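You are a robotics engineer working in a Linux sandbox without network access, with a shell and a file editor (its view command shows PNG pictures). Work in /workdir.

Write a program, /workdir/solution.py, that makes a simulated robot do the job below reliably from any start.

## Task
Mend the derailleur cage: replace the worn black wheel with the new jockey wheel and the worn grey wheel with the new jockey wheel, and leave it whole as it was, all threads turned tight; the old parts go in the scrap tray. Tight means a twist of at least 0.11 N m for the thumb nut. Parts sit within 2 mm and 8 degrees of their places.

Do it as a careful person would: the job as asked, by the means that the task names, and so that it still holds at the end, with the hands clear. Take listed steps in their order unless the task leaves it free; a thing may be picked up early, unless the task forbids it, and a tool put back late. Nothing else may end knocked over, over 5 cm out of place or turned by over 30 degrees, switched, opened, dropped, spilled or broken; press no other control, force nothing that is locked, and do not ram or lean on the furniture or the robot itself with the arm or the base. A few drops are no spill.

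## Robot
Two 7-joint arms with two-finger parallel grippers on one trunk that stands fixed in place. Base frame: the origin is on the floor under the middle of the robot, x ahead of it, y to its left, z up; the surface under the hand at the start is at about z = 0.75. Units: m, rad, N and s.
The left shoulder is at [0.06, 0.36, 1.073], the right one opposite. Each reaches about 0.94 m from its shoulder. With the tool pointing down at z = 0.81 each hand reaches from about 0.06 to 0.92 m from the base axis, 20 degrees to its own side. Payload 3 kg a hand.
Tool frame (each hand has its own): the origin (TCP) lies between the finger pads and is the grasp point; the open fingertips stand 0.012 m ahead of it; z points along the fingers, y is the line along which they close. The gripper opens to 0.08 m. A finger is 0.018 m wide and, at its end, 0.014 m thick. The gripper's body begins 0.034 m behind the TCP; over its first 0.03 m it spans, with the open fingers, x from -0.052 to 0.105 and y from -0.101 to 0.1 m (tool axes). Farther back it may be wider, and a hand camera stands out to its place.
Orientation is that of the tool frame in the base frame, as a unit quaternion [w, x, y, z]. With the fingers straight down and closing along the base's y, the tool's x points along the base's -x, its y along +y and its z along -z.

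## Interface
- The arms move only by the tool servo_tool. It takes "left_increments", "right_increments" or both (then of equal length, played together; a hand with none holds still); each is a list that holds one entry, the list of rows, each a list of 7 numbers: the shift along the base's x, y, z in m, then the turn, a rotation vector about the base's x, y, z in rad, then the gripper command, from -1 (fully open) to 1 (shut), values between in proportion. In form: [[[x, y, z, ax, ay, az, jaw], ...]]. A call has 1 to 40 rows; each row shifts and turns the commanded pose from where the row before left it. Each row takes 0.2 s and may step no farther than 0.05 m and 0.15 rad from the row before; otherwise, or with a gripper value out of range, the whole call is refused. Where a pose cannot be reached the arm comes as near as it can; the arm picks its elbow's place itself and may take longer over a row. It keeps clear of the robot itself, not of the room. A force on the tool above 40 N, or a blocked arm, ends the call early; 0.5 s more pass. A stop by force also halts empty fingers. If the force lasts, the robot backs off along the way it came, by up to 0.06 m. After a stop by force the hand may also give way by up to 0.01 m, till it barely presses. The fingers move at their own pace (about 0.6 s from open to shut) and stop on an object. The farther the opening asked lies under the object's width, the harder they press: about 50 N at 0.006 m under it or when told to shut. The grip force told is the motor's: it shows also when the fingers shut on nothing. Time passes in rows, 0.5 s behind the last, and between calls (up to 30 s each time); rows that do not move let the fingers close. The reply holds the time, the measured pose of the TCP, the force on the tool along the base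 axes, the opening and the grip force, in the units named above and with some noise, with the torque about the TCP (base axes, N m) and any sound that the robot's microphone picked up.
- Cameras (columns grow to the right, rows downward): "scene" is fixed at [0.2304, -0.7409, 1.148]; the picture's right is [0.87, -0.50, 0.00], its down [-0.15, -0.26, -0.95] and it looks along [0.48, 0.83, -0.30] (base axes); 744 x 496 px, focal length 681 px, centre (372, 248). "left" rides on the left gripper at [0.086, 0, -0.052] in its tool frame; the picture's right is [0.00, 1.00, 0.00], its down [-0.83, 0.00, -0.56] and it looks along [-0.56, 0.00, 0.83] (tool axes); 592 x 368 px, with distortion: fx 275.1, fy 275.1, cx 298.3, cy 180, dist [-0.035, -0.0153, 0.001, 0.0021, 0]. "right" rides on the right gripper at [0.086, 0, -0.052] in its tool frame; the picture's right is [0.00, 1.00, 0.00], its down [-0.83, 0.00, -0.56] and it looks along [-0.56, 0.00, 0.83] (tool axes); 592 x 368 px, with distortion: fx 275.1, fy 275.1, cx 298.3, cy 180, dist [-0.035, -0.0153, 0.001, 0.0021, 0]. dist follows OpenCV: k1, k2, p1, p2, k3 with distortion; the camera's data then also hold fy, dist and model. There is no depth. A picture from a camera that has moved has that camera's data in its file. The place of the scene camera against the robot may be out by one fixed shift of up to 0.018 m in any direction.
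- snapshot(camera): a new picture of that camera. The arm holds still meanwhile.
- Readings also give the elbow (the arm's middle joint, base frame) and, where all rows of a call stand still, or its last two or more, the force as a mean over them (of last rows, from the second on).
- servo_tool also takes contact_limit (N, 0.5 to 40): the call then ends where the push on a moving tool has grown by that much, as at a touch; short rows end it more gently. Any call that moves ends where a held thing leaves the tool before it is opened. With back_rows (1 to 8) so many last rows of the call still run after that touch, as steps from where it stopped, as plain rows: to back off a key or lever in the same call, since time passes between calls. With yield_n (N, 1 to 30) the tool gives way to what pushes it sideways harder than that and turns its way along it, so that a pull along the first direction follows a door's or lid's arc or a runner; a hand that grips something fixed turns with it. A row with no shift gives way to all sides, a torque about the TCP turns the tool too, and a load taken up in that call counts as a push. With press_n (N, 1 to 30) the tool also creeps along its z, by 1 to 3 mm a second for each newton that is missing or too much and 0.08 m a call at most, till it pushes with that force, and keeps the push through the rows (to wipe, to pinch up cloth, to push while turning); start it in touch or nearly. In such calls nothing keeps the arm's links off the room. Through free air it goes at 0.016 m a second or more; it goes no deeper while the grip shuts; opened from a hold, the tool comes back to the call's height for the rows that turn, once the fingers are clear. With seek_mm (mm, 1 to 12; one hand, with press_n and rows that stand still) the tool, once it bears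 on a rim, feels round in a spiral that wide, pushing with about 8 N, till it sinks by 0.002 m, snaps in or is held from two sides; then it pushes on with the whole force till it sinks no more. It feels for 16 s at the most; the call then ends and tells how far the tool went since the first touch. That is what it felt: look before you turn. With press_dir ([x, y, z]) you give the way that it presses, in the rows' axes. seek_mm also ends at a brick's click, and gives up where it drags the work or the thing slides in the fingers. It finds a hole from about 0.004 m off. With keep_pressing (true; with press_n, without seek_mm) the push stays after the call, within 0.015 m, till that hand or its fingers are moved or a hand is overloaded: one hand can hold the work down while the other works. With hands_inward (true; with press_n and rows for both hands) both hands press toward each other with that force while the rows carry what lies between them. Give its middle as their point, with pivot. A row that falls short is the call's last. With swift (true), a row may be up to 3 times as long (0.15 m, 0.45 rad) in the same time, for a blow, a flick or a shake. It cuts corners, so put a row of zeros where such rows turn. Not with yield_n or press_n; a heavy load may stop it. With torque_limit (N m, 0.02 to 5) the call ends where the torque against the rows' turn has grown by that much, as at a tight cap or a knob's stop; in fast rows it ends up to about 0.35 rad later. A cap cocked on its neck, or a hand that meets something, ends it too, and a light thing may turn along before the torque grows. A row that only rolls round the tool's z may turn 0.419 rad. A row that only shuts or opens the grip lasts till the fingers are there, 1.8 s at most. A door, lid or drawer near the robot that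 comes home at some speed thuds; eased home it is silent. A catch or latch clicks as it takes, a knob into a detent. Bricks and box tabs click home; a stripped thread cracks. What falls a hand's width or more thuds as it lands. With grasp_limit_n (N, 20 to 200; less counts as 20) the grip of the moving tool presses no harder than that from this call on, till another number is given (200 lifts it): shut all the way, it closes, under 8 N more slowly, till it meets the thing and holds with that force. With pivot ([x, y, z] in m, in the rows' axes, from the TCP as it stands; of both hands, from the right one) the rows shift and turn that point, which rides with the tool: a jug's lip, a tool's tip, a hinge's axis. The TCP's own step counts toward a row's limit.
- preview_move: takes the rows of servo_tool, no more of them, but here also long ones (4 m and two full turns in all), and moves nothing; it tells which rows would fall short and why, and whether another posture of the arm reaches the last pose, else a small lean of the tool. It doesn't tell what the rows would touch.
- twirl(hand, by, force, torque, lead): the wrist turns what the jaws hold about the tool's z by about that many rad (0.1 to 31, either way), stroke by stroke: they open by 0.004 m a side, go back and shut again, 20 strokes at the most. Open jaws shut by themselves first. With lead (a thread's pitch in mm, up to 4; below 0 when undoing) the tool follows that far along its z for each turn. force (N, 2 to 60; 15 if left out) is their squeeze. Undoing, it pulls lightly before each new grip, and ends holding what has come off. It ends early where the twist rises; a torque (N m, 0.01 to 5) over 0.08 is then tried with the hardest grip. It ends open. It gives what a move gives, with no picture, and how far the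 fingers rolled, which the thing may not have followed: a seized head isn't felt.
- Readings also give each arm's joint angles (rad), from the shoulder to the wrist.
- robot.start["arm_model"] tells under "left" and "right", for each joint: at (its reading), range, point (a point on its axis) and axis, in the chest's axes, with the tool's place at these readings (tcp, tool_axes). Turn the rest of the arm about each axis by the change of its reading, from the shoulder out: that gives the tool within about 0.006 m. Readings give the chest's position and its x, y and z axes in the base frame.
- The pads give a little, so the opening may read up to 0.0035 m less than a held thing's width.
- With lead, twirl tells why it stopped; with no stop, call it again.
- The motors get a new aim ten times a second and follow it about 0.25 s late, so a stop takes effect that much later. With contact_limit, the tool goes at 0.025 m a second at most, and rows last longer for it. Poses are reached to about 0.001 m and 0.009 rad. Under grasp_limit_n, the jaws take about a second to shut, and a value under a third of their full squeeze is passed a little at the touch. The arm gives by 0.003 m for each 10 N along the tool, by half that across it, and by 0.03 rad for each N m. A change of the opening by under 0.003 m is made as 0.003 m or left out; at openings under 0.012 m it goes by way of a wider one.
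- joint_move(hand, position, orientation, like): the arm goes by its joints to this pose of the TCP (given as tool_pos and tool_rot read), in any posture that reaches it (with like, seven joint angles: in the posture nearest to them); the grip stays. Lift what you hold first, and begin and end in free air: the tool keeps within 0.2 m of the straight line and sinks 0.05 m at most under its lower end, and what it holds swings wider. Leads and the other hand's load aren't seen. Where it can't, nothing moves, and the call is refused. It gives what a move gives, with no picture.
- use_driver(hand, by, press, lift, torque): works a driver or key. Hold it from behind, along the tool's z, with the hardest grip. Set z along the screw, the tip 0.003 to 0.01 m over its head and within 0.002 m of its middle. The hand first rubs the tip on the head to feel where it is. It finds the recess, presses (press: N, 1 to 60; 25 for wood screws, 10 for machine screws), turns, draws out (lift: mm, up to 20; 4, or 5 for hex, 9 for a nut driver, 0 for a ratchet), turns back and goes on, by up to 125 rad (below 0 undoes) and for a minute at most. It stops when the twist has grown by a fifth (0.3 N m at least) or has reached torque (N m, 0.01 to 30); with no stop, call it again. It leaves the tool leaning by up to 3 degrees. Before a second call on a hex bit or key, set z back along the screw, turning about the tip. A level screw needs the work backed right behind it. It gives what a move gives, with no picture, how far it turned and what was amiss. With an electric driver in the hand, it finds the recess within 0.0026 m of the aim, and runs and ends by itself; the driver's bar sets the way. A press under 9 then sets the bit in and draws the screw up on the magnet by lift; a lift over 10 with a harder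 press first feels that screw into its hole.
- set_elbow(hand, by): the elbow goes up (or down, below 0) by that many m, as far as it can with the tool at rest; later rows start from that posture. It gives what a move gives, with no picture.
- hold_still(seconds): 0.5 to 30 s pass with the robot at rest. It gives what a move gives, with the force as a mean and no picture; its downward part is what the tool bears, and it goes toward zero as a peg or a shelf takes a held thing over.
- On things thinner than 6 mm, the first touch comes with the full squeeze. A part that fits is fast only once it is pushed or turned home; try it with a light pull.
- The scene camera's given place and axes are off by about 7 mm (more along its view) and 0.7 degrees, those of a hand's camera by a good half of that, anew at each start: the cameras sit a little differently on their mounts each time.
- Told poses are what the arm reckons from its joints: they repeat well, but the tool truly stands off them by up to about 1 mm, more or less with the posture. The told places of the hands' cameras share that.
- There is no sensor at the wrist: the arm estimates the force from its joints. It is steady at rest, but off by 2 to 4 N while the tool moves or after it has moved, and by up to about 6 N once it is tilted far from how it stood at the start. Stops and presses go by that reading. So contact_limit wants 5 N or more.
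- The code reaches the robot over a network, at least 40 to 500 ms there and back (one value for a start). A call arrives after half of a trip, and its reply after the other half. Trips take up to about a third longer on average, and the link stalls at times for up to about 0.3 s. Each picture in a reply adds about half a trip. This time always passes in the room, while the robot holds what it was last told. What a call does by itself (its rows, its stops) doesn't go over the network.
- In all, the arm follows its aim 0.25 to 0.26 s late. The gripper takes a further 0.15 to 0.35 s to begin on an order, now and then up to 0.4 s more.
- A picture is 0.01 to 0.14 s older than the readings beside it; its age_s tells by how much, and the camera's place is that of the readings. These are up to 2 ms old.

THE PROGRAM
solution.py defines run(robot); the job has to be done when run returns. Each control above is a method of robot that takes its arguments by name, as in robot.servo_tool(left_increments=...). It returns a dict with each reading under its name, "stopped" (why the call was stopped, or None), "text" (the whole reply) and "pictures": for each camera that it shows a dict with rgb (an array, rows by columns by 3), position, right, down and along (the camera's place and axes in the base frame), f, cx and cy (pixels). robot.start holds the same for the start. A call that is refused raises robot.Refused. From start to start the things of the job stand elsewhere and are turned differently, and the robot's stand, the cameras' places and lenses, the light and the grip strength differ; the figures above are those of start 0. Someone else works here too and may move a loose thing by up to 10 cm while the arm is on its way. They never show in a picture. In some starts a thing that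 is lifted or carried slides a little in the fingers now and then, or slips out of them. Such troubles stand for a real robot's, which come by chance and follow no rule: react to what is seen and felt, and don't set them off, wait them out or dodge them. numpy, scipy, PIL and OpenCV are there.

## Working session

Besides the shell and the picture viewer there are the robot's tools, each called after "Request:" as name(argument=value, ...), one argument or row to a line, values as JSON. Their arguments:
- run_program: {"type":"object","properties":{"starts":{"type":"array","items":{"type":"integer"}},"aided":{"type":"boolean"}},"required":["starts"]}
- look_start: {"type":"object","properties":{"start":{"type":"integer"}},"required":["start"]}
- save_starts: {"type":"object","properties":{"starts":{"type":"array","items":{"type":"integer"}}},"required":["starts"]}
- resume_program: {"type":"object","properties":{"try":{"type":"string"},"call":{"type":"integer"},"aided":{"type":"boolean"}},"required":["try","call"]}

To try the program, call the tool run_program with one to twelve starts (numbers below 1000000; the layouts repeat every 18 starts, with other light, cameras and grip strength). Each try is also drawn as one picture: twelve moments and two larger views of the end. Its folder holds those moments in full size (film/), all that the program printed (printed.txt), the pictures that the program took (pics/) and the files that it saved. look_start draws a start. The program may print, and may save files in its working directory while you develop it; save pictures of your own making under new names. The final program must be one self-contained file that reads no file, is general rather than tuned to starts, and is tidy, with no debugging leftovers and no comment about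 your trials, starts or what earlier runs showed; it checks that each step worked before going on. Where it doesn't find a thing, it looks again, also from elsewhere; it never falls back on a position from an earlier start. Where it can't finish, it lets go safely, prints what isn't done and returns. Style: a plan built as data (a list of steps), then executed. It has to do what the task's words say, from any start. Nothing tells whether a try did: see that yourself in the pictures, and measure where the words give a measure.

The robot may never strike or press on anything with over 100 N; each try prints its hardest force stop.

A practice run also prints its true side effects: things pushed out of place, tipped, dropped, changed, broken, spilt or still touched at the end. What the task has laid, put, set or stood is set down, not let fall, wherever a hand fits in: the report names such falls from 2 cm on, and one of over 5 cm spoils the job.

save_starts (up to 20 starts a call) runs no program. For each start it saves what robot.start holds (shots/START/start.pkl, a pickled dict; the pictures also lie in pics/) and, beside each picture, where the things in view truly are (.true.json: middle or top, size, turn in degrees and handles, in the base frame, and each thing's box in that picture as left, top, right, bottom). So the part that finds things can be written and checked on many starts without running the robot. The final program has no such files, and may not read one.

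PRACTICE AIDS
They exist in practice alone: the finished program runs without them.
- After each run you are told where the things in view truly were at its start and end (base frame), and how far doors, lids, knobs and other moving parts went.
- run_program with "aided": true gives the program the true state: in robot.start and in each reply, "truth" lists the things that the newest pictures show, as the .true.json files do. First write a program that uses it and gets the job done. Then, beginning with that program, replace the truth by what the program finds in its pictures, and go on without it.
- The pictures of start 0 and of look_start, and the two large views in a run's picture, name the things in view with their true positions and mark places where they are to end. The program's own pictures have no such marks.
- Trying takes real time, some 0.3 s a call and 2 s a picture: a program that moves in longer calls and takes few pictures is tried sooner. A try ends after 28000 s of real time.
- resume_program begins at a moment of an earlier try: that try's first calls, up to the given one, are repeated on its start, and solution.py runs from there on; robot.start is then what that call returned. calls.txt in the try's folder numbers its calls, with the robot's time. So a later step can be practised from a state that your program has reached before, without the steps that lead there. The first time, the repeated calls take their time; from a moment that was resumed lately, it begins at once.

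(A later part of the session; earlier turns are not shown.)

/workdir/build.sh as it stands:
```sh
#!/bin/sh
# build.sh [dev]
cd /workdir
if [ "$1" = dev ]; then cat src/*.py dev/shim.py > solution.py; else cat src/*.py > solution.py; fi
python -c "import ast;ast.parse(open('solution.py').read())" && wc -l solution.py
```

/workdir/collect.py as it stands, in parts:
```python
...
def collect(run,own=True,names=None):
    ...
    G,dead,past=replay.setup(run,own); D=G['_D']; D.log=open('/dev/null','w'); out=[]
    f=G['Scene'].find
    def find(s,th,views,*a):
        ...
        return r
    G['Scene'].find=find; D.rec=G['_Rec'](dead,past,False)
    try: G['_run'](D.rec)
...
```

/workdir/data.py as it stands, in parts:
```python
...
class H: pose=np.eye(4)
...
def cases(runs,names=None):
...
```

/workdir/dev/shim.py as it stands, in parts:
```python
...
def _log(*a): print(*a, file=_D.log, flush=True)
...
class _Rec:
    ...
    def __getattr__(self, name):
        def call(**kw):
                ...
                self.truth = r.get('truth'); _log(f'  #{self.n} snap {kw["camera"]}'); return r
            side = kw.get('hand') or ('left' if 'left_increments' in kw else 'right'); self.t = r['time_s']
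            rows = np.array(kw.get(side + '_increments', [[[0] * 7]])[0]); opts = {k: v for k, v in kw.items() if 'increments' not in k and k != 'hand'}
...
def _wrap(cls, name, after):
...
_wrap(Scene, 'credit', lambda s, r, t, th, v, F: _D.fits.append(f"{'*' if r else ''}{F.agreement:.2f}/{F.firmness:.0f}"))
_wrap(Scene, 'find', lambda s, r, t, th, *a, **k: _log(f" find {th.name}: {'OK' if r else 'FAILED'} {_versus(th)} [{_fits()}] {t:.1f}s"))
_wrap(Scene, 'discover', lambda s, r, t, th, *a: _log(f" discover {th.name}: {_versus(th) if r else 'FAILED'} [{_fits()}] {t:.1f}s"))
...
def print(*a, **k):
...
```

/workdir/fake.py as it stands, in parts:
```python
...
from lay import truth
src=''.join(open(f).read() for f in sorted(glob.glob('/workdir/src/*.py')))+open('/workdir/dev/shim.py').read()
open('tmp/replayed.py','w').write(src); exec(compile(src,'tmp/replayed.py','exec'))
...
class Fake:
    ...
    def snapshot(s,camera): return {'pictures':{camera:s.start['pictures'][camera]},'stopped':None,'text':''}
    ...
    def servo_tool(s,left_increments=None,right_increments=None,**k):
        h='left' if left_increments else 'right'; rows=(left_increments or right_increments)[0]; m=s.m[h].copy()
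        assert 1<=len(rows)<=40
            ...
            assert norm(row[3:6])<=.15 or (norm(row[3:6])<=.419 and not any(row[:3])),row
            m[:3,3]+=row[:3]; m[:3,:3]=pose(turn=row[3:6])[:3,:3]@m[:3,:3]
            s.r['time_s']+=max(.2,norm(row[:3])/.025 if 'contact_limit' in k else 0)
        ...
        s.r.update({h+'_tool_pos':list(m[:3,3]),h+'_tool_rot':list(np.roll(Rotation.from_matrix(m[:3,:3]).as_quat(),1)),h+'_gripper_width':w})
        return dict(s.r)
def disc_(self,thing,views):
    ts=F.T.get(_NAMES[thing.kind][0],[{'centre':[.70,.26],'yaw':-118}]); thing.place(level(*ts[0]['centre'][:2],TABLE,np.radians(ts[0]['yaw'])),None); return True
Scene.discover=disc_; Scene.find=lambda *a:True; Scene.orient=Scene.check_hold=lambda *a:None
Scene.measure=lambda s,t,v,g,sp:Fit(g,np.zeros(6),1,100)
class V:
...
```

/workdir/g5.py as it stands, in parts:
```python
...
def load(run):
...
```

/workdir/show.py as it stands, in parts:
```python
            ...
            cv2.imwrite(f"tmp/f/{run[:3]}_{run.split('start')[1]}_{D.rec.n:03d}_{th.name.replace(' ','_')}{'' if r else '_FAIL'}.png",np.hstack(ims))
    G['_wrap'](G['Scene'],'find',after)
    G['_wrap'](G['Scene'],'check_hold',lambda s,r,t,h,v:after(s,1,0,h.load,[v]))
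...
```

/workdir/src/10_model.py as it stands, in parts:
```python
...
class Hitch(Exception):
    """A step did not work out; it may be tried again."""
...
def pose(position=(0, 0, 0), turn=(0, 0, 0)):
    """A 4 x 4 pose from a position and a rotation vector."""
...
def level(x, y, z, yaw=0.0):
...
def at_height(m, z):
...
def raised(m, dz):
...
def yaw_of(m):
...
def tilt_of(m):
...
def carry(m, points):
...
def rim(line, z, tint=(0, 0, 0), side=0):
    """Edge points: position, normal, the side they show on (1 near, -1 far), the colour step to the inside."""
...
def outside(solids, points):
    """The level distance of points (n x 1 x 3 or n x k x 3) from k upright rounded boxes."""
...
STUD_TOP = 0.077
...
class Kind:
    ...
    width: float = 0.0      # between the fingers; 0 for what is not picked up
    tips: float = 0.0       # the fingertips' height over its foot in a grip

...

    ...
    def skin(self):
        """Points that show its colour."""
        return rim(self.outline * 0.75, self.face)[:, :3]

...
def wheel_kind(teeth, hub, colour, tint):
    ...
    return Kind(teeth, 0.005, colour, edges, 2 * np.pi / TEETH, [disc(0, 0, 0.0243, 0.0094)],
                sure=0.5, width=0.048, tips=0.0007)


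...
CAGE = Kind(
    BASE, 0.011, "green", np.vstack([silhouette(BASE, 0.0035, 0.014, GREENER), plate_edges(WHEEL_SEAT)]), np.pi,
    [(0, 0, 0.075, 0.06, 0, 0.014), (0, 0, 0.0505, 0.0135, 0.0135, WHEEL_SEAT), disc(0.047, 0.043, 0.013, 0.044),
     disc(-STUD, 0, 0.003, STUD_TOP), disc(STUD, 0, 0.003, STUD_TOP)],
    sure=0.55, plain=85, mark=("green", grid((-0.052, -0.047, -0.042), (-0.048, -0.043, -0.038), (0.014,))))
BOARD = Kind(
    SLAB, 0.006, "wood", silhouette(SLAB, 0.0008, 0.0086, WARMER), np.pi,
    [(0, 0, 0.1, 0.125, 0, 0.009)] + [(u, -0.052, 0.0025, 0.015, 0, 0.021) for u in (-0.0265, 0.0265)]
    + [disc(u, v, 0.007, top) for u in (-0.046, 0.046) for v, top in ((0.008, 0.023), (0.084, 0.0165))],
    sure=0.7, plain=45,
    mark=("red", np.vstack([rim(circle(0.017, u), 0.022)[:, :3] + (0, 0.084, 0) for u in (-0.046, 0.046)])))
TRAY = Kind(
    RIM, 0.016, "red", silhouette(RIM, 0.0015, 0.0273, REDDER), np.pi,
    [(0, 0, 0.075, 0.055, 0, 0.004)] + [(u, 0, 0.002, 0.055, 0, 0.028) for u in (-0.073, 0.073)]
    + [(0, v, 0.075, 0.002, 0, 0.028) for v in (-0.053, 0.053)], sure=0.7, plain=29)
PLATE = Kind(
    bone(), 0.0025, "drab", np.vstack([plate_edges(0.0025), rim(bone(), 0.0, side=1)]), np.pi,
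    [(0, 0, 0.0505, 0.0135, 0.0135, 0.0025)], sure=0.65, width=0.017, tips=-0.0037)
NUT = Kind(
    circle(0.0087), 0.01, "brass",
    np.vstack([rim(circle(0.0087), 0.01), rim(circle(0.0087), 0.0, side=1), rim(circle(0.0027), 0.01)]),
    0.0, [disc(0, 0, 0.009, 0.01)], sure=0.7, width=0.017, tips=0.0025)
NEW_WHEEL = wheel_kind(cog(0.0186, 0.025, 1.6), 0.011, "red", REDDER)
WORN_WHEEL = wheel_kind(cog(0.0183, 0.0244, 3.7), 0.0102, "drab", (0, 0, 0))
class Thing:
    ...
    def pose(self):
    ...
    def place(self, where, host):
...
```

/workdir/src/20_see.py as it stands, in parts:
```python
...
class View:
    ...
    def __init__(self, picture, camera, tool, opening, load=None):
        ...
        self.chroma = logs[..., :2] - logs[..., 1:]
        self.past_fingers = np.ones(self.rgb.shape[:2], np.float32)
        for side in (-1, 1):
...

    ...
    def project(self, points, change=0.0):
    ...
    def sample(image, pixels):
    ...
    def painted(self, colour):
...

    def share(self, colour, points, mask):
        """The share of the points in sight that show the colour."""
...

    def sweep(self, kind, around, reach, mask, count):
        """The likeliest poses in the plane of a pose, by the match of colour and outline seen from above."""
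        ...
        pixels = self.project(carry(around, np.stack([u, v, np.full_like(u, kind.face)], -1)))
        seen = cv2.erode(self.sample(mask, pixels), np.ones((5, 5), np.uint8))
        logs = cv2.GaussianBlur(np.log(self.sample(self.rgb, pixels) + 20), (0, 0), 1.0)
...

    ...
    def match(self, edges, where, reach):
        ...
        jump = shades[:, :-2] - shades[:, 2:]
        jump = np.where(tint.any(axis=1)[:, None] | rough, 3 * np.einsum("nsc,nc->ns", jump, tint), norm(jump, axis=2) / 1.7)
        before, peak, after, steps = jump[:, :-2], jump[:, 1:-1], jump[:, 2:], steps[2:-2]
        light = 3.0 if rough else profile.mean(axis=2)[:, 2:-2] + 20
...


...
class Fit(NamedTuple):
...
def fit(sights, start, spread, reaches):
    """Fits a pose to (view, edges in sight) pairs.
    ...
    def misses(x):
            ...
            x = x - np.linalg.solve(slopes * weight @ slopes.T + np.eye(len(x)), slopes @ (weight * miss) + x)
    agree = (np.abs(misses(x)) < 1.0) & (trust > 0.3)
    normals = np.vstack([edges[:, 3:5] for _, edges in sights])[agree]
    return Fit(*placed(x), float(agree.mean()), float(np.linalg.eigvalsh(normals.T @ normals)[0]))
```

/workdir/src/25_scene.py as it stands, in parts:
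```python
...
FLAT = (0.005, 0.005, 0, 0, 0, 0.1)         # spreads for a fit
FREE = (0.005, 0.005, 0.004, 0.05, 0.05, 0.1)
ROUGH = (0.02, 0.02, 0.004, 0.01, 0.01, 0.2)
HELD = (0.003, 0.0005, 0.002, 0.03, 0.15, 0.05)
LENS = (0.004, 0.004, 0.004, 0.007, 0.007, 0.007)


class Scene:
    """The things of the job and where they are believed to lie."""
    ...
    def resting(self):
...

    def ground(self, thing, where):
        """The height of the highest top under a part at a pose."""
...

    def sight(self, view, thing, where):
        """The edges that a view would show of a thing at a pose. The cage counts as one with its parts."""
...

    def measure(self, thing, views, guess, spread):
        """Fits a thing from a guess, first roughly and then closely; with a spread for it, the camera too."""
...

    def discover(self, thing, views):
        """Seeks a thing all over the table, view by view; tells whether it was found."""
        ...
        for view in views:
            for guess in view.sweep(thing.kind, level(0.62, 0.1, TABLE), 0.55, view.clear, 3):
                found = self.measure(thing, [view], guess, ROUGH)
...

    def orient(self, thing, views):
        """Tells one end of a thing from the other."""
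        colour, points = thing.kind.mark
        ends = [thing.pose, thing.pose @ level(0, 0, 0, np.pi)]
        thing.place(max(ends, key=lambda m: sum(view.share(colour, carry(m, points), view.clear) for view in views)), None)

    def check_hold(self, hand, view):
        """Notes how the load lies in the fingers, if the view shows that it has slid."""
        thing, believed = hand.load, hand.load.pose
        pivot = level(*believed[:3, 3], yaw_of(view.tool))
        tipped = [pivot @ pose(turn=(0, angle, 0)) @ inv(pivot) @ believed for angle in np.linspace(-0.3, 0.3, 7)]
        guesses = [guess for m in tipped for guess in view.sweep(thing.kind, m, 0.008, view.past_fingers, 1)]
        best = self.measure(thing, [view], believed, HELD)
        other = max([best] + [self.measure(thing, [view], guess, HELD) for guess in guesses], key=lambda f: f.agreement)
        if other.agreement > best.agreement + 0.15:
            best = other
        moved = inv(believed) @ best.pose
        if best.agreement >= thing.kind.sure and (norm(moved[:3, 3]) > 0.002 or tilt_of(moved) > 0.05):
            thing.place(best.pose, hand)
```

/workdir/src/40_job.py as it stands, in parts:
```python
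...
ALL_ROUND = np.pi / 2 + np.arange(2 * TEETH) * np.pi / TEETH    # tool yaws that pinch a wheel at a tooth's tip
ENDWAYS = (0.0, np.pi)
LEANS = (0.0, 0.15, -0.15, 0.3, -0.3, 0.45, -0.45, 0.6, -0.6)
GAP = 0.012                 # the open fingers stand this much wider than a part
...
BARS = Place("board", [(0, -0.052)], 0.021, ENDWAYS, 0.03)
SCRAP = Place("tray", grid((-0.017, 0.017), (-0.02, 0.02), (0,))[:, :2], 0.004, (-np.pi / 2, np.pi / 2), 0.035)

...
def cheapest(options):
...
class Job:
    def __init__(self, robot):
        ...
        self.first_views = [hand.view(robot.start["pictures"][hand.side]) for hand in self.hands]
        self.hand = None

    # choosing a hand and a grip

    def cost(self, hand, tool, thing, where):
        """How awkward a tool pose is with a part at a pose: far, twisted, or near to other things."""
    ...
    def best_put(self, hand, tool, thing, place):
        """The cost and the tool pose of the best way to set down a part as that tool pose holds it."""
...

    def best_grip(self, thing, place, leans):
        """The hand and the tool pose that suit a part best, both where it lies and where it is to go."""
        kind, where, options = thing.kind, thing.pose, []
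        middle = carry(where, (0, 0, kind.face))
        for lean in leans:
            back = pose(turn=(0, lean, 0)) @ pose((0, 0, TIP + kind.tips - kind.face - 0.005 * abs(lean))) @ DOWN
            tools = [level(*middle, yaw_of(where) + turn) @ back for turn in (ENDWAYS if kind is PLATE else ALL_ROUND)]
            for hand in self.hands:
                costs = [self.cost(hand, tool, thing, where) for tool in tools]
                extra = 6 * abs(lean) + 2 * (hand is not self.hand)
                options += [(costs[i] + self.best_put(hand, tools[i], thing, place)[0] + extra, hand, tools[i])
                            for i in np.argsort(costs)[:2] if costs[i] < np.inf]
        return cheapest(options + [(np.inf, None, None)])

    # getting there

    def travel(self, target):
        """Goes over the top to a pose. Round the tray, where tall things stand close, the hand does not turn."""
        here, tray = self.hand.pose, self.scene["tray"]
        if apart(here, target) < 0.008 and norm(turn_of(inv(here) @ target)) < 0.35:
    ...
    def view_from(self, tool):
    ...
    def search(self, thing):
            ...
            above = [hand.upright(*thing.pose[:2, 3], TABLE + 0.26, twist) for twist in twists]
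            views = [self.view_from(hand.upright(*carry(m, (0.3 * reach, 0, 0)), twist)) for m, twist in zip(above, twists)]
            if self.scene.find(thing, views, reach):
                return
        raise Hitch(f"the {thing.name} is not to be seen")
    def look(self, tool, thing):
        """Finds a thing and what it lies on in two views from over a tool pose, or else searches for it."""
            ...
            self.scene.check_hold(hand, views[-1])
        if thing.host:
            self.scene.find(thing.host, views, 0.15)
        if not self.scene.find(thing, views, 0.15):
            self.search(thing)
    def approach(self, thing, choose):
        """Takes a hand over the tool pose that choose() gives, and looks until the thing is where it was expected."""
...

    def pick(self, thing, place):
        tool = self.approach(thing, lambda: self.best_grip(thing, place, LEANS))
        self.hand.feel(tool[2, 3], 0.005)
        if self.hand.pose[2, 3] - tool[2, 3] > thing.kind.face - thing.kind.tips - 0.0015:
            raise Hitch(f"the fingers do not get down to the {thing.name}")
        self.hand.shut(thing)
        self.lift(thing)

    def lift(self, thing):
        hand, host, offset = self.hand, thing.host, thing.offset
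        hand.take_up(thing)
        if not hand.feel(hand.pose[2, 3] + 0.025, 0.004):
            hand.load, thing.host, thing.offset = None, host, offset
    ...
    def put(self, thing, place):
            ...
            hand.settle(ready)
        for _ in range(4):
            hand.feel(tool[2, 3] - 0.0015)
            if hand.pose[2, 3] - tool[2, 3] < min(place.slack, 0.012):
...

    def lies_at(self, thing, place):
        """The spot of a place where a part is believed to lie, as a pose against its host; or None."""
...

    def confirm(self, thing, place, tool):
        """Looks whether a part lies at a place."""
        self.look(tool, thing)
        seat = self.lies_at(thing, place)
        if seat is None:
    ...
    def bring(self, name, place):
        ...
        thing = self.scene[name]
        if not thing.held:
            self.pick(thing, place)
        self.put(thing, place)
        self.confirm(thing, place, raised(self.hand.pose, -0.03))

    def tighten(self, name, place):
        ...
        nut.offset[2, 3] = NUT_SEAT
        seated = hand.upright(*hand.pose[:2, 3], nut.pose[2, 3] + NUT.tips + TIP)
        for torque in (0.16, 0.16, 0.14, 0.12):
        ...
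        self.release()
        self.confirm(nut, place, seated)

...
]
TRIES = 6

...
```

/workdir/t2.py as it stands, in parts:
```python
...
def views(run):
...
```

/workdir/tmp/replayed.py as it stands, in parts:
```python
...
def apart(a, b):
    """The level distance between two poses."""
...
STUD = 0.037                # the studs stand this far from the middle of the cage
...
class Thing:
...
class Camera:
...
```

```bash
cd /workdir; awk '/== tighten the first/,/== set the second/' runs/008_start0/log.txt | cut -c1-260 | tail -22; grep -hA5 "twirl" runs/008_start9/log.txt | cut -c1-200
```

```text
  #331 t698 l 28r d[ 0.   0.  -0.6] a0.00  -> [0.6594 0.1942 0.835 ] yaw1.43 tilt0.01 w0.0294 F[-0.6  0.3  0.5] Tz-0.05 j7 2.066
  #332 t700 l 1r d[0. 0. 0.] a0.00 {'grasp_limit_n': 20} -> [0.6596 0.1942 0.835 ] yaw1.43 tilt0.01 w0.0162 F[-0.5  0.4  0.7] Tz-0.03 j7 2.066
  #333 t707 l 28r d[ 0.   0.  -0.6] a0.00  -> [0.6597 0.1939 0.8349] yaw1.43 tilt0.00 w0.0294 F[-0.1 -1.1 -0.4] Tz0.16 j7 2.068
  #334 t708 l 1r d[0. 0. 0.] a0.00 {'grasp_limit_n': 20} -> [0.6595 0.1939 0.8349] yaw1.43 tilt0.01 w0.0162 F[ 0.  -1.3 -0.2] Tz0.19 j7 2.068
  #335 t716 l 28r d[ 0.   0.  -0.6] a0.00  -> [0.6595 0.1943 0.8339] yaw1.43 tilt0.00 w0.0294 F[ 0.9 -0.7  1.2] Tz0.05 j7 2.068
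  #336 t717 l 1r d[0. 0. 0.] a0.00 {'grasp_limit_n': 20} -> [0.6596 0.1942 0.8341] yaw1.43 tilt0.00 w0.0162 F[0.7 0.  1.5] Tz-0.02 j7 2.068
  #337 t724 l 28r d[ 0.   0.  -0.6] a0.00  -> [0.6597 0.1946 0.8333] yaw1.43 tilt0.00 w0.0294 F[-0.4 -0.7  1.5] Tz0.2 j7 2.077
  #338 t726 l 1r d[0. 0. 0.] a0.00 {'grasp_limit_n': 20} -> [0.6595 0.1942 0.8333] yaw1.43 tilt0.00 w0.0162 F[-1.1 -0.5  2.4] Tz0.12 j7 2.077
  #339 t733 l 28r d[ 0.   0.  -0.6] a0.00  -> [0.6594 0.194  0.8336] yaw1.43 tilt0.01 w0.0289 F[0.2 0.  0.2] Tz0.07 j7 2.072
  #340 t763 l twirl1r d[0. 0. 0.] a0.00 {'by': 6, 'lead': 0.8, 'torque': 0.16, 'force': 20} -> [0.6589 0.1951 0.8338] yaw-0.88 tilt0.00 w0.0273 F[ 0.2 -0.6  0. ] Tz-0.03 j7 -0.005 STOP the twist at the wrist rose to the torque asked for
  #341 t765 l 6r d[ 0.5 -1.1 -1.6] a0.61  -> [0.6593 0.194  0.8329] yaw-0.27 tilt0.00 w0.0273 F[-0.7  0.1  1.3] Tz0.06 j7 0.576
  #342 t766 l 1r d[0. 0. 0.] a0.00 {'grasp_limit_n': 200} -> [0.6594 0.1944 0.833 ] yaw-0.27 tilt0.00 w0.0165 F[-0.2  1.2  1.7] Tz0.15 j7 0.576
  #343 t768 l 7r d[0. 0. 0.] a-0.30  -> [0.6595 0.1942 0.833 ] yaw-0.57 tilt0.00 w0.0170 F[-0.6 -0.1  1.9] Tz0.06 j7 0.295
  #344 t770 l 1r d[0. 0. 0.] a0.00  -> [0.6596 0.1943 0.833 ] yaw-0.57 tilt0.00 w0.0289 F[0.1 0.  0.8] Tz-0.04 j7 0.295
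  #345 t771 l 2r d[ 0.  0. 30.] a0.00  -> [0.6593 0.1942 0.8623] yaw-0.57 tilt0.00 w0.0289 F[-0.7 -1.   0.2] Tz0.1 j7 0.271
  #346 t772 l 4r d[ 0.1 -0.2 27.9] a0.30  -> [0.6593 0.1933 0.8906] yaw-0.27 tilt0.01 w0.0289 F[ 0.9 -1.  -0.1] Tz-0.03 j7 0.536
  #347 snap left
  #348 t774 l 5r d[-11.9 -42.7  29.6] a0.00  -> [0.6476 0.1508 0.9198] yaw-0.27 tilt0.01 w0.0289 F[ 0.6 -0.4  1.1] Tz-0.01 j7 0.59
  #349 snap left
 find cage: OK [0.668  0.1583 0.75  ] yaw-77.0 tilt0.0 ERR[-0.  -0.7] dyaw-0.0 (true yaw-77.0 tilt0) [*0.71/357 *0.71/357] 0.2s
 find first nut: OK [0.6595 0.1946 0.8177] yaw-108.9 tilt0.0 ERR[ 0.5 -0.4 -0.3] dyaw146.2 (true yaw146.0 tilt0) [*0.92/72 *0.92/72 0.51/28] 0.1s
== set the second nut on its stud (t774)
  #315 t784 r twirl1r d[0. 0. 0.] a0.00 {'by': 6, 'lead': 0.8, 'torque': 0.16, 'force': 20} -> [ 0.6847 -0.1515  0.8329] yaw-2.61 tilt0.01 w0.0282 F[ 0.6 -1.9  0.9] Tz-0.08 j7 -2.838 STOP the twist at
  #316 t790 r 26r d[ 0.4  0.4 -0.7] a-3.35  -> [ 0.6849 -0.1511  0.8333] yaw0.32 tilt0.00 w0.0282 F[ 1.  -0.7  1.3] Tz-0.03 j7 0.239
  #317 t791 r 1r d[0. 0. 0.] a0.00 {'grasp_limit_n': 200} -> [ 0.685  -0.1513  0.8332] yaw0.32 tilt0.00 w0.0166 F[ 1.5 -1.2  1.3] Tz-0.01 j7 0.239
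  #318 t794 r 7r d[0. 0. 0.] a-0.30  -> [ 0.6851 -0.1513  0.8332] yaw0.03 tilt0.00 w0.0170 F[ 0.7 -1.   1.2] Tz0.0 j7 0.517
  #319 t795 r 1r d[0. 0. 0.] a0.00  -> [ 0.6851 -0.1513  0.8332] yaw0.03 tilt0.00 w0.0291 F[ 0.4 -0.6  1.3] Tz-0.11 j7 0.517
  #320 t796 r 2r d[ 0.  0. 30.] a0.00  -> [ 0.6844 -0.1514  0.8626] yaw0.03 tilt0.00 w0.0291 F[ 0.9 -0.4  0.6] Tz-0.12 j7 0.501
--
  #370 t943 r twirl1r d[0. 0. 0.] a0.00 {'by': 6, 'lead': 0.8, 'torque': 0.16, 'force': 20} -> [ 0.6345 -0.2055  0.8326] yaw-3.07 tilt0.01 w0.0272 F[ 1.9 -0.4  1.2] Tz0.06 j7 -2.506 STOP the twist at 
  #371 t948 r 23r d[ 0.   0.1 -0.4] a-2.95  -> [ 0.6349 -0.2055  0.8326] yaw0.26 tilt0.00 w0.0272 F[2.3 0.7 2. ] Tz0.04 j7 0.12
  #372 t950 r 1r d[0. 0. 0.] a0.00 {'grasp_limit_n': 200} -> [ 0.6347 -0.2054  0.8325] yaw0.26 tilt0.00 w0.0166 F[1.9 2.2 2. ] Tz0.11 j7 0.12
  #373 t952 r 7r d[0. 0. 0.] a-0.30  -> [ 0.6348 -0.2056  0.8325] yaw-0.03 tilt0.00 w0.0160 F[ 1.2 -0.5  1.5] Tz-0.04 j7 0.386
  #374 t954 r 1r d[0. 0. 0.] a0.00  -> [ 0.6348 -0.2056  0.8325] yaw-0.03 tilt0.00 w0.0282 F[ 1.2 -0.1  1.1] Tz-0.17 j7 0.386
  #375 t955 r 2r d[ 0.  0. 30.] a0.00  -> [ 0.6347 -0.2059  0.8617] yaw-0.03 tilt0.00 w0.0282 F[3.2 0.  1.1] Tz-0.04 j7 0.375
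```

```bash
cd /workdir && python - <<'E'
def sub(p,*pairs):
    s=open(p).read()
    for a,b in pairs:
        if isinstance(a,tuple):
            i=s.index(a[0]); j=s.index(a[1],i) if a[1] else len(s); s=s[:i]+b+s[j:]
        else:
            assert s.count(a)==1,(p,a,s.count(a)); s=s.replace(a,b)
    open(p,'w').write(s)
open('edit.py','w').write('''def sub(p,*pairs):
    p='/workdir/'+p; s=open(p).read()
    for a,b in pairs:
        if isinstance(a,tuple):
            i=s.index(a[0]); j=s.index(a[1],i) if a[1] else len(s); s=s[:i]+b+s[j:]
        else:
            assert s.count(a)==1,(p,a,s.count(a)); s=s.replace(a,b)
    open(p,'w').write(s)
''')
sub('src/10_model.py',
("    tips: float = 0.0       # the fingertips' height over its foot in a grip","    depth: float = 0.0      # how far the fingertips reach below that outline in a grip"),
("sure=0.5, width=0.048, tips=0.0007)","sure=0.5, width=0.048, depth=0.008)"),
("sure=0.65, width=0.017, tips=-0.0037)","sure=0.65, width=0.017, depth=0.008)"),
("sure=0.7, width=0.017, tips=0.0025)","sure=0.7, width=0.017, depth=0.0078)"),
("plain=29","plain=15"),
('''        return rim(self.outline * 0.75, self.face)[:, :3]''','''        return np.vstack([rim(self.outline * 0.75, self.face), rim(self.outline * 0.9, 0.7 * self.face)])[:, :3]'''))
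sub('src/20_see.py',
('''        self.past_fingers = np.ones(''','''        self.matt = (picture["rgb"].min(axis=2) < 215).astype(np.float32)
        self.past_fingers = np.ones('''),
(("    def share(","    def sweep("),'''    def share(self, colour, points):
        """The share of the points in sight, and free of glare, that show the colour."""
        pixels = self.project(points)
        seen = self.sample(self.clear * self.matt, pixels)
        return float(self.sample(self.painted(colour), pixels) @ seen / max(seen.sum(), 0.2 * len(points)))

'''),
("    def sweep(self, kind, around, reach, mask, count):","    def sweep(self, kind, around, reach, count):"),
("cv2.erode(self.sample(mask, pixels), np.ones((5, 5), np.uint8))","cv2.erode(self.sample(self.clear, pixels), np.ones((5, 5), np.uint8))"),
('''        jump = np.where(tint.any(axis=1)[:, None] | rough, 3 * np.einsum("nsc,nc->ns", jump, tint), norm(jump, axis=2) / 1.7)
''','''        tinted = tint.any(axis=1)[:, None] | rough
        jump = np.where(tinted, 3 * np.einsum("nsc,nc->ns", jump, tint), norm(jump, axis=2) / 1.7)
'''),
("    agree = (np.abs(misses(x)) < 1.0) & (trust > 0.3)\n","    extent = norm(np.vstack([edges[:, :2] for _, edges in sights]), axis=1)\n    agree = (np.abs(misses(x)) < 1.0 + 6 * extent) & (trust > 0.3)\n"))
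sub('src/25_scene.py',
("HELD = (0.003, 0.0005, 0.002, 0.03, 0.15, 0.05)\n","HELD = (0, 0.0005, 0.002, 0.02, 0.05, 0.05)\n"),
("LENS = (0.004, 0.004, 0.004, 0.007, 0.007, 0.007)\n","LENS = (0.004, 0.004, 0.004, 0.007, 0.007, 0.007)\nWIDE, CLOSE = (12, 6), (4, 3, 2, 2)         # how far a fit looks for edges, round by round, in pixels\n"),
(("    def ground(","    def sight("),'''    def ground(self, thing, where, wider=0.0):
        """The height of the highest top under a part at a pose, of those wider than given."""
        solids = self.solids(but=thing)
        under = (outside(solids, carry(where, thing.kind.sole)[:, None]) < 0).any(axis=0)
        return solids[under & (2 * solids[:, 3:5].min(axis=1) > wider), 6].max()

    def taken(self, thing, where):
        """Tells whether something else fills the room of a part at a pose."""
        solids, points = self.solids(but=thing), carry(where, thing.kind.sole)[:, None]
        sunk = (outside(solids, points) < -0.002) & (solids[:, 6] > points[..., 2] + 0.005)
        return bool(thing.kind.width) and sunk.any(axis=1).mean() > 0.3

'''),
(("    def measure(","    def discover("),'''    def measure(self, thing, views, guess, spread, stages=(WIDE, CLOSE)):
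        """Fits a thing from a guess, stage by stage; with a spread for it, the camera too."""
        for reaches in stages:
            sights = [(view, edges) for view in views if len(edges := self.sight(view, thing, guess)) >= 12]
            if not sights:
                return Fit(guess, np.zeros(6), 0.0, 0.0)
            found = fit(sights, guess, spread, reaches)
            guess = found.pose
            views[0].camera.error += found.camera
        return found

    def credit(self, thing, views, found):
        """How well a fit is borne out; 0 if it is too weak or cannot be. Less will do where it was expected."""
        kind = thing.kind
        expected = thing.known and norm((found.pose - thing.pose)[:3, 3]) < 0.0025
        if found.agreement < kind.sure * (0.75 if expected else 1) or found.firmness < 8:
            return 0.0
        tinted = max(view.share(kind.colour, carry(found.pose, kind.skin)) for view in views)
        return found.agreement * (tinted >= 0.3 and not self.taken(thing, found.pose))

    def likeliest(self, thing, views, guesses):
        fits = [self.measure(thing, views, guess, FREE if thing.kind.width else FLAT, stages)
                for guess in guesses for stages in ((CLOSE,), (WIDE, CLOSE))]
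        credits = [self.credit(thing, views, found) for found in fits]
        return fits[np.argmax(credits)].pose if any(credits) else None

    def strays(self, thing, views, reach):
        """Guesses at a thing that has left its place: a part may lie on anything that is flat enough."""
        kind, believed = thing.kind, thing.pose
        middle, heights = level(*believed[:2, 3], 0, yaw_of(believed)), {round(believed[2, 3], 3)}
        if kind.width:
            heights |= {round(top, 3) for *_, half_v, _, top in self.solids(but=thing) if half_v > 0.01}
        return [guess for view in views for z in heights for guess in view.sweep(kind, at_height(middle, z), reach, 3)
                if not self.taken(thing, guess) and (not kind.width or z < self.ground(thing, guess) + 0.012)]

    def locate(self, thing, views, reach):
        """Brings a thing's pose up to date, if the views show it at its place or within reach of it."""
        believed = thing.pose
        found = self.likeliest(thing, views, [believed] + views[-1].sweep(thing.kind, believed, 0.008, 2))
        if found is None and reach:
            found = self.likeliest(thing, views, self.strays(thing, views, reach))
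        if found is None:
            return False
        if thing.kind.width and tilt_of(found) < 0.12:
            found = level(*found[:3, 3], yaw_of(found))
            for z in (believed[2, 3], self.ground(thing, found)):
                if abs(found[2, 3] - z) < 0.002:
                    found = self.measure(thing, views, at_height(found, z), FLAT, (CLOSE,)).pose
                    break
        thing.place(found, thing.host)
        return True

    def find(self, thing, views, reach):
        """Locates what a thing lies on, and then the thing itself."""
        backed = thing.host is None or self.locate(thing.host, views, reach)
        return self.locate(thing, views, reach * backed)

'''),
("0.55, view.clear, 3)","0.55, 3)"),
(("    def orient(",None),'''    def orient(self, thing, views):
        """Tells one end of a thing from the other."""
        colour, points = thing.kind.mark
        ends = [thing.pose, thing.pose @ level(0, 0, 0, np.pi)]
        thing.place(max(ends, key=lambda m: sum(view.share(colour, carry(m, points)) for view in views)), None)

    def check_hold(self, hand, view):
        """Notes how far the load has slid down in the fingers, or tipped between them."""
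        thing, believed = hand.load, hand.load.pose
        pivot = level(*carry(believed, (0, 0, thing.kind.face)), yaw_of(view.tool))
        guesses = [raised(pivot @ pose(turn=(0, tip, 0)) @ inv(pivot) @ believed, rise)
                   for tip in np.linspace(-0.45, 0.45, 7) for rise in np.arange(-0.008, 0.003, 0.002)]
        best = max((self.measure(thing, [view], guess, HELD, (CLOSE,)) for guess in guesses),
                   key=lambda found: found.agreement - 0.3 * tilt_of(inv(believed) @ found.pose))
        if best.agreement < thing.kind.sure:
            return
        if tilt_of(inv(believed) @ best.pose) > 0.1:
            thing.place(best.pose, hand)
        elif abs((best.pose - believed)[2, 3]) > 0.0015:
            thing.place(at_height(believed, best.pose[2, 3]), hand)

'''))
sub('src/40_job.py',
("(0,))[:, :2], 0.004,","(0,))[:, :2], 0.0075,"),
("        self.hand = None\n","        self.hand = None\n        self.failed_grips = []\n"),
(("    def best_grip(","    # getting there"),'''    def best_grip(self, thing, place, leans):
        """The hand and the tool pose that suit a part best, both where it lies and where it is to go."""
        kind, where, options = thing.kind, thing.pose, []
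        middle = carry(where, (0, 0, kind.face))
        room = middle[2] - self.scene.ground(thing, where, wider=0.06) - 0.0005
        turns = ENDWAYS if kind is PLATE else ALL_ROUND
        for lean in leans:
            depth = np.clip((room - 0.009 * abs(np.sin(lean))) / np.cos(lean), 0.002, kind.depth)
            back = pose(turn=(0, lean, 0)) @ pose((0, 0, TIP - depth)) @ DOWN
            tools = [level(*middle, yaw_of(where) + turn) @ back for turn in turns]
            tried = [sum(np.allclose(tool, failed, atol=0.2) for failed in self.failed_grips) for tool in tools]
            for hand in self.hands:
                costs = [self.cost(hand, tool, thing, where) + 4 * n for tool, n in zip(tools, tried)]
                extra = 6 * abs(lean) + 2 * (hand is not self.hand)
                options += [(costs[i] + self.best_put(hand, tools[i], thing, place)[0] + extra, hand, tools[i])
                            for i in np.argsort(costs)[:2] if costs[i] < np.inf]
        return cheapest(options + [(np.inf, None, None)])

'''),
('''        if thing.host:
            self.scene.find(thing.host, views, 0.15)
''',''),
('''            views = [self.view_from(hand.upright(*carry(m, (0.3 * reach, 0, 0)), twist)) for m, twist in zip(above, twists)]
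''','''            views = [self.view_from(hand.upright(*carry(m, (0.3 * reach, 0, 0)), twist))
                     for m, twist in zip(above, twists)]
'''),
(("    def pick(","    def lift("),'''    def pick(self, thing, place):
        tool = self.approach(thing, lambda: self.best_grip(thing, place, LEANS))
        hand = self.hand
        self.failed_grips.append(tool)
        hand.feel(tool[2, 3], 0.005)
        if carry(hand.pose, (0, 0, TIP))[2] > carry(thing.pose, (0, 0, thing.kind.face))[2] - 0.001:
            raise Hitch(f"the fingers do not get down to the {thing.name}")
        hand.shut(thing)
        self.lift(thing)
        self.failed_grips.clear()

'''),
(("        for _ in range(4):\n            hand.feel(tool","    def lies_at("),'''        leeway = min(0.006, 0.6 * (STUD_TOP - place.height)) if threaded else 0.012
        for _ in range(4):
            hand.feel(tool[2, 3] - 0.007)
            high = hand.pose[2, 3] - tool[2, 3]
            if high < -0.005:
                raise Hitch(f"there is nothing under the {thing.name}")
            if high < leeway:
                thing.place(tool @ thing.offset, host)
                return self.release()
            if not (threaded and hand.seek()):
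                break
            leeway = 0.007
        raise Hitch(f"the {thing.name} does not go down to its place")

    def release(self):
        """Opens the fingers and draws them off upward."""
        hand = self.hand
        hand.load = None
        hand.open(hand.opening or min(0.08, hand.read("gripper_width") + GAP))
        hand.play([hand.rest(0.015)] * 2)

'''),
('''    def confirm(self, thing, place, tool):
        """Looks whether a part lies at a place."""
        self.look(tool, thing)
''','''    def confirm(self, thing, place):
        """Looks whether a part lies at a place."""
        tool = self.hand.pose
        tool[:3, 3] = carry(thing.pose, (0, 0, thing.kind.face + TIP - thing.kind.depth))
        self.look(tool, thing)
'''),
('''        if not thing.held:
            self.pick(thing, place)
        self.put(thing, place)
        self.confirm(thing, place, raised(self.hand.pose, -0.03))
''','''        if not thing.held and (thing.host is None or self.lies_at(thing, place) is None):
            self.pick(thing, place)
        if thing.held:
            self.put(thing, place)
        self.confirm(thing, place)
'''),
("nut.pose[2, 3] + NUT.tips + TIP)","nut.pose[2, 3] + NUT.face + TIP - NUT.depth)"),
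("self.confirm(nut, place, seated)","self.confirm(nut, place)"),
("TRIES = 6","TRIES = 8"))
sub('dev/shim.py',("_wrap(Scene, 'find',","_wrap(Scene, 'locate',"))
sub('fake.py',("Scene.find=lambda","Scene.locate=lambda"),("lambda s,t,v,g,sp:","lambda s,t,v,g,*a:"),
("            m[:3,3]+=row[:3];","            if 'contact_limit' in k and abs(row[2])<=.002 and sum(x[2] for x in rows)<0 and row is rows[0]: m[2,3]+=.007; stop='touch'\n            m[:3,3]+=row[:3];"),
("m=s.m[h].copy()","m=s.m[h].copy(); stop=None"),("return dict(s.r)\n","return dict(s.r,stopped=stop)\n"))
sub('show.py',("G['_wrap'](G['Scene'],'find',after)","G['_wrap'](G['Scene'],'locate',after)"))
sub('collect.py',("f=G['Scene'].find","key='locate' if hasattr(G['Scene'],'locate') else 'find'; f=getattr(G['Scene'],key)"),("G['Scene'].find=find","setattr(G['Scene'],key,find)"))
E
cat > t12.py <<'E'
"""re-locates all collected cases with the current sources; prints the weak or wrong ones"""
from data import *
import collections
NAMES={CAGE:['rear derailleur'],BOARD:['jockey wheel board'],TRAY:['scrap tray'],NUT:['thumb nut'],PLATE:['cage plate'],NEW_WHEEL:['new jockey wheel'],WORN_WHEEL:['worn black wheel','worn grey wheel']}
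HALF={NUT:.005,PLATE:.00125,NEW_WHEEL:.0047,WORN_WHEEL:.0047}
S=collections.defaultdict(list); fits=[]; cr=Scene.credit
def credit(s,t,v,F): r=cr(s,t,v,F); fits.append((r,F.agreement)); return r
Scene.credit=credit
for c,sc,vs in cases(sys.argv[1:]):
    th=sc[c['name']]; fits.clear(); ok=sc.locate(th,vs,0.15); ag=max(fits)[1]
    ts=[t for t in c['truth'] or [] if t['name'] in NAMES[th.kind] and 'centre' in t]; e=np.zeros(3)
    if ts:
        p=carry(th.pose,(0,0,HALF.get(th.kind,0))); e=min((p-t['centre'] for t in ts),key=norm)*1e3*(1,1,th.kind in HALF)
    if len(vs)>1: S[NAMES[th.kind][0]].append((ag,norm(e[:2])))
    if not ok or norm(e)>1.6 and len(vs)>1 or ag<th.kind.sure+.05: print(c['run'],c['n'],th.name,ok,round(ag,2),np.round(e,1))
for k,v in S.items(): v=np.array(v); print(k,len(v),'agree',np.round(np.percentile(v[:,0],[0,10,50]),2),'err',np.round(np.percentile(v[:,1],[50,90,100]),1))
E
python t12.py 008_start0 008_start9 > tmp/o.txt & python fake.py 0 2 9; wait; cat tmp/o.txt
```

```text
The cage is mended and the worn wheels are in the scrap tray.
0 t 721 calls 340 leaflet 0.012 (66, 'left') hands 0.082
The cage is mended and the worn wheels are in the scrap tray.
2 t 712 calls 340 leaflet 0.051 (68, 'left') hands 0.082
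The cage is mended and the worn wheels are in the scrap tray.
9 t 773 calls 357 leaflet 0.025 (325, 'right') hands 0.082
008_start0 50 board True 0.96 [-0.3 -2.2 -0. ]
008_start0 59 board True 0.92 [-0.3 -2.  -0. ]
008_start0 91 board True 0.95 [ 1.3 -1.7 -0. ]
008_start0 100 board True 0.98 [ 1.3 -1.7 -0. ]
008_start0 121 board True 1.0 [ 0.2 -1.6 -0. ]
008_start0 217 second new wheel True 0.62 [ 1.  -1.2  0.5]
008_start0 221 board True 1.0 [ 0.5 -1.6 -0. ]
008_start0 264 board True 1.0 [ 0.7 -1.6 -0. ]
008_start0 295 board True 0.98 [ 0.8 -1.7 -0. ]
008_start0 313 first nut False 0.73 [-0. -1.  0.]
008_start9 228 cage True 0.71 [ 1.3 -1.  -0. ]
rear derailleur 40 agree [0.66 0.71 0.83] err [0.7 1.4 1.6]
thumb nut 25 agree [0.73 0.84 0.93] err [0.6 1.  1.2]
jockey wheel board 25 agree [0.92 0.96 1.  ] err [1.2 2.1 2.2]
cage plate 9 agree [0.87 0.88 0.97] err [0.8 1.  1. ]
worn black wheel 8 agree [0.72 0.73 0.8 ] err [0.5 1.  1.4]
scrap tray 11 agree [0.78 0.82 0.97] err [0.4 0.5 0.6]
new jockey wheel 8 agree [0.62 0.68 0.74] err [0.8 1.2 1.6]
```

```bash
cd /workdir && cat > t13.py <<'E'
from data import *
for c,sc,vs in cases(['008_start0','008_start9'],['nut']):
    th=sc[c['name']]; m=c['after']; print(c['n'],[round(v.share('brass',carry(m,th.kind.skin)),2) for v in vs],end='; ')
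    if c['n']==313:
        for v in vs:
            px=v.project(carry(m,th.kind.skin)); print(); print(np.c_[v.sample(v.picture['rgb'],px),100*v.sample(v.chroma,px)][45::5].astype(int).tolist())
E
cat > t14.py <<'E'
from data import *
KI={'nut':NUT,'plate':PLATE,'new wheel':NEW_WHEEL,'worn':WORN_WHEEL}; HALF={NUT:.005,PLATE:.00125,NEW_WHEEL:.0047,WORN_WHEEL:.0047}
ag=[]; ms=Scene.measure
def measure(*a): r=ms(*a); ag.append(r.agreement); return r
Scene.measure=measure
for run in sys.argv[1:]:
  for d in pickle.load(open(f'tmp/h_{run}.pkl','rb')):
    K=[k for n,k in KI.items() if n in d['name']][0]; h=H(); h.pose=d['tool']; th=h.load=Thing(d['name'],K,h,d['taken'].copy())
    cam=Camera.__new__(Camera); cam.white,cam.error=d['white'],d['error']; v=View(d['picture'],cam,d['tool'],d['width'],th); ag.clear(); t=time.time()
    Scene([th]).check_hold(h,v); b=carry(d['taken'],(0,0,HALF[K])); a=carry(th.offset,(0,0,HALF[K]))
    if norm(a-b)>0 or norm(d['true']-b)>.0015 or max(ag)<K.sure+.05: print(run,d['n'],d['name'],'slid',np.round((d['true']-b)*1e3,1),'est',np.round((a-b)*1e3,1),'tilt',round(tilt_of(inv(d['taken'])@th.offset),2),round(max(ag),2),round(time.time()-t,1))
E
python t13.py > tmp/o.txt & python t14.py 008_start0 008_start9; wait; cat tmp/o.txt
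```

```text
008_start0 89 second nut slid [-0.2  0.2  2.8] est [ 0.  -0.   2.3] tilt 0.0 0.95 0.3
008_start0 91 second nut slid [-0.3  0.2  1.8] est [ 0.  -0.   2.5] tilt 0.0 0.91 0.3
008_start0 180 worn grey wheel slid [-0.9  1.2 -0.3] est [0. 0. 0.] tilt 0.0 0.81 0.4
008_start0 229 plate slid [0.4 0.  3.8] est [-0.   0.   3.8] tilt 0.0 0.9 0.3
008_start0 243 plate slid [ 1.1 -0.2  3. ] est [-0.   0.   2.7] tilt 0.0 0.93 0.3
008_start0 245 plate slid [ 0.9 -0.2  3.5] est [-0.   0.   2.9] tilt 0.0 0.9 0.3
008_start0 262 plate slid [0.3 0.  2.4] est [-0.   0.   2.2] tilt 0.0 0.92 0.3
008_start0 264 plate slid [ 0.2 -0.8  2. ] est [-0.  -0.   2.3] tilt 0.0 0.94 0.3
008_start9 161 first new wheel slid [-0.   0.3  0.3] est [0. 0. 0.] tilt 0.0 0.5 0.4
008_start9 163 first new wheel slid [-0.1  0.8  0.2] est [0. 0. 0.] tilt 0.0 0.45 0.4
008_start9 226 second new wheel slid [ 1.2  0.7 -0.2] est [0. 0. 0.] tilt 0.0 0.49 0.4
008_start9 228 second new wheel slid [ 1.  -0.  -0.3] est [0. 0. 0.] tilt 0.0 0.54 0.4
25 [0.48, 0.96]; 59 [1.0, 1.0]; 63 [0.61, 0.98]; 100 [1.0, 1.0]; 295 [1.0, 0.01]; 313 [0.01, 0.0]; 
[[254, 252, 251, -8, -12], [255, 255, 255, -8, -13], [255, 255, 249, -8, -11], [255, 254, 239, -8, -7], [253, 249, 230, -6, -5], [195, 160, 117, 12, 15], [126, 83, 39, 24, 40], [186, 154, 115, 10, 13], [246, 235, 207, -4, -2]]

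[[246, 244, 235, -7, -10], [244, 241, 231, -7, -9], [248, 241, 234, -6, -10], [248, 239, 229, -4, -9], [222, 198, 169, 2, 2], [154, 107, 66, 20, 26], [167, 126, 88, 16, 19], [215, 191, 161, 4, 1], [245, 241, 230, -7, -8]]
317 [0.0, 0.93]; 321 [1.0, 1.0]; 349 [0.99, 0.89]; 353 [0.57, 1.0]; 370 [0.0, 0.42]; 374 [1.0, 1.0]; 407 [0.99, 0.28]; 26 [0.68, 0.0]; 61 [1.0, 1.0]; 65 [0.37, 0.0]; 104 [1.0, 1.0]; 270 [1.0, 1.0]; 290 [1.0, 1.0]; 294 [0.39, 0.97]; 324 [0.99, 1.0]; 328 [1.0, 1.0]; 345 [1.0, 0.99]; 349 [0.16, 0.96]; 379 [1.0, 1.0]; 
```

```bash
cd /workdir && python - <<'E'
from edit import sub
sub('src/25_scene.py',(("    def credit(","    def likeliest("),'''    def credit(self, thing, views, found):
        """How well a fit is borne out, or 0. Away from where the thing was expected, more proof is asked."""
        kind, where = thing.kind, found.pose
        if thing.known and norm((where - thing.pose)[:3, 3]) < 0.0025:
            return found.agreement * (found.agreement >= 0.8 * kind.sure and found.firmness >= 8)
        if found.agreement < kind.sure or found.firmness < 8 or self.taken(thing, where):
            return 0.0
        return found.agreement * any(view.share(kind.colour, carry(where, kind.skin)) >= 0.3 for view in views)

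'''))
E
cat > t15.py <<'E'
"""phantoms: how well do absent parts fit?"""
from data import *
import collections
S=collections.defaultdict(list); fits=[]; cr=Scene.credit
def credit(s,t,v,F): r=cr(s,t,v,F); fits.append((r,F.agreement,norm((F.pose-t.pose)[:3,3]))); return r
Scene.credit=credit
reach=float(sys.argv[1])
for c,sc,vs in cases(sys.argv[2:],['cage','board']):
    if len(vs)<2: continue
    host=sc[c['name']]; host.place(c['after'],None); on=[t for t in sc.things.values() if t.host is host]
    def has(K,u,v=0): return any(t.kind in K and norm(t.offset[:2,3]-(u,v))<.01 for t in on)
    P=[]
    if host.kind is CAGE:
        for u in(-STUD,STUD):
            if not has((NEW_WHEEL,WORN_WHEEL),u): P+=[('new',NEW_WHEEL,level(u,0,WHEEL_SEAT)),('worn',WORN_WHEEL,level(u,0,WHEEL_SEAT))]
            if has((PLATE,),0) and not has((NUT,),u): P+=[('nut',NUT,level(u,0,NUT_FREE)),('nut',NUT,level(u,0,NUT_SEAT))]
        if not has((PLATE,),0): P+=[('plate',PLATE,level(0,0,PLATE_SEAT))]
    else:
        for u in(-.046,.046):
            if not has((NEW_WHEEL,),u,.084): P+=[('newB',NEW_WHEEL,level(u,.084,.0165))]
        P+=[('nutB',NUT,level(0,.02,.009))]
    for n,K,o in P:
        th=sc.things['x']=Thing('x',K,host,o)
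        if apart(th.pose,vs[-1].tool)>(.03 if n!='nutB' else .08): continue
        fits.clear(); t=time.time(); ok=sc.locate(th,vs,reach); S[n].append((max([f[1] for f in fits if f[2]<.0025]+[0]),max(f[1] for f in fits),time.time()-t))
        if ok: print('FALSE',c['run'],c['n'],n,np.round(max(fits),3),th.offset[:3,3],round(tilt_of(th.offset),2))
    sc.things.pop('x',None)
for k,v in S.items(): v=np.array(v); print(k,len(v),'at place',np.round(np.sort(v[:,0])[-4:],2),'any',np.round(np.sort(v[:,1])[-4:],2),'time',v[:,2].max().round(1))
E
python t15.py 0.15 008_start0 > tmp/o.txt & python t15.py 0.15 008_start9; wait; cat tmp/o.txt
```

```text
FALSE 008_start9 228 worn [0.593 0.593 0.165] [ 0.1983 -0.0142  0.0134] 0.0
nutB 4 at place [0. 0. 0. 0.] any [0.99 0.99 0.99 1.  ] time 2.9
new 2 at place [0.08 0.1 ] any [0.46 0.56] time 4.8
worn 2 at place [0.15 0.23] any [0.39 0.59] time 4.8
plate 1 at place [0.3] any [0.4] time 7.5
nut 4 at place [0.   0.   0.   0.36] any [0.57 0.57 1.   1.  ] time 2.5
FALSE 008_start0 151 nutB [1.    1.    0.124] [-0.0547 -0.0913  0.0162] 0.0
nutB 7 at place [0. 0. 0. 0.] any [0.99 0.99 1.   1.  ] time 3.1
new 2 at place [0. 0.] any [0.37 0.77] time 6.1
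worn 2 at place [0. 0.] any [0.35 0.78] time 4.8
plate 3 at place [0.34 0.38 0.39] any [0.49 0.52 0.53] time 7.1
nut 4 at place [0.   0.   0.   0.14] any [0.83 0.87 0.93 0.93] time 2.6
```

```bash
cd /workdir && python - <<'E'
from edit import sub
sub('src/10_model.py',("sure=0.5, width=0.048","sure=0.63, width=0.048"))
sub('src/25_scene.py',("        return bool(thing.kind.width) and sunk.any(axis=1).mean() > 0.3\n",
'''        twin = any(other.kind is thing.kind and norm((other.pose - where)[:3, 3]) < 0.015
                   for other in self.resting() if other is not thing)
        return bool(thing.kind.width) and (twin or sunk.any(axis=1).mean() > 0.3)
'''),("        if best.agreement < thing.kind.sure:\n            return\n","        if best.agreement < 0.8 * thing.kind.sure:\n            return\n"))
sub('dev/shim.py',("            side = kw.get('hand')","""            if name == 'twirl' and self.truth:
                t = self.snapshot(camera=kw['hand'])['truth']; _log(' after twirl', [(x['centre'], x['yaw']) for x in t if x['name'] == 'thumb nut'])
            side = kw.get('hand')"""))
E
cat > summ.sh <<'E'
#!/bin/sh
# summ.sh RUNPREFIX : the notable lines of each log
cd /workdir
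for d in runs/$1*; do echo "--- $d $(tail -1 $d/log.txt | cut -c1-40)"; python - $d <<'P'
import sys,re
step=''; last=None; nip=None
for l in open(sys.argv[1]+'/log.txt'):
    l=l.rstrip()
    if l.startswith('  #'): n=l.split()[0]
    if l.startswith('=='): step=l[3:]
    show=None
    if l.startswith('!!') and 'mended' not in l or 'FAILED' in l or 'REFUSED' in l or 'Error' in l: show=re.sub(r'\(true yaw[^)]*\)','',l)[:150]
    elif 'seek_mm' in l: show='seek '+re.search(r'-> (\[.*?\])',l)[1]+(l.split('hand): ')[-1][:40] if 'STOP' in l else ' timeout')
    elif 'STOP' in l and 'changed by as much' not in l and 'twirl' not in l: show=l.split('STOP')[1][:140]
    elif 'sound' in l: show=l[l.index('sound'):][:100]
    elif 'after twirl' in l: nip=eval(l[13:])
    elif nip and ' find ' in l and 'nut' in l and 'true yaw' in l:
        p=[float(x) for x in re.search(r'\[(.*?)\]',l)[1].split()]; y=min(nip,key=lambda t:(t[0][0]-p[0])**2+(t[0][1]-p[1])**2)[1]
        print('   nip',round((y-float(re.search(r'true yaw(\S+)',l)[1])+180)%360-180),'deg'); nip=None
    elif (m:=re.search(r'(find|hold) .*ERR\[(.*?)\]',l)) and 'board' not in l and max(abs(float(x)) for x in m[2].split())>2.2 and int(n[1:])>22: show=re.sub(r'\(true yaw[^)]*\)','',l)[:150]
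    if show: print('  ',n,show)
P
done
E
chmod +x summ.sh; ./build.sh dev
```

```text
1247 solution.py
```

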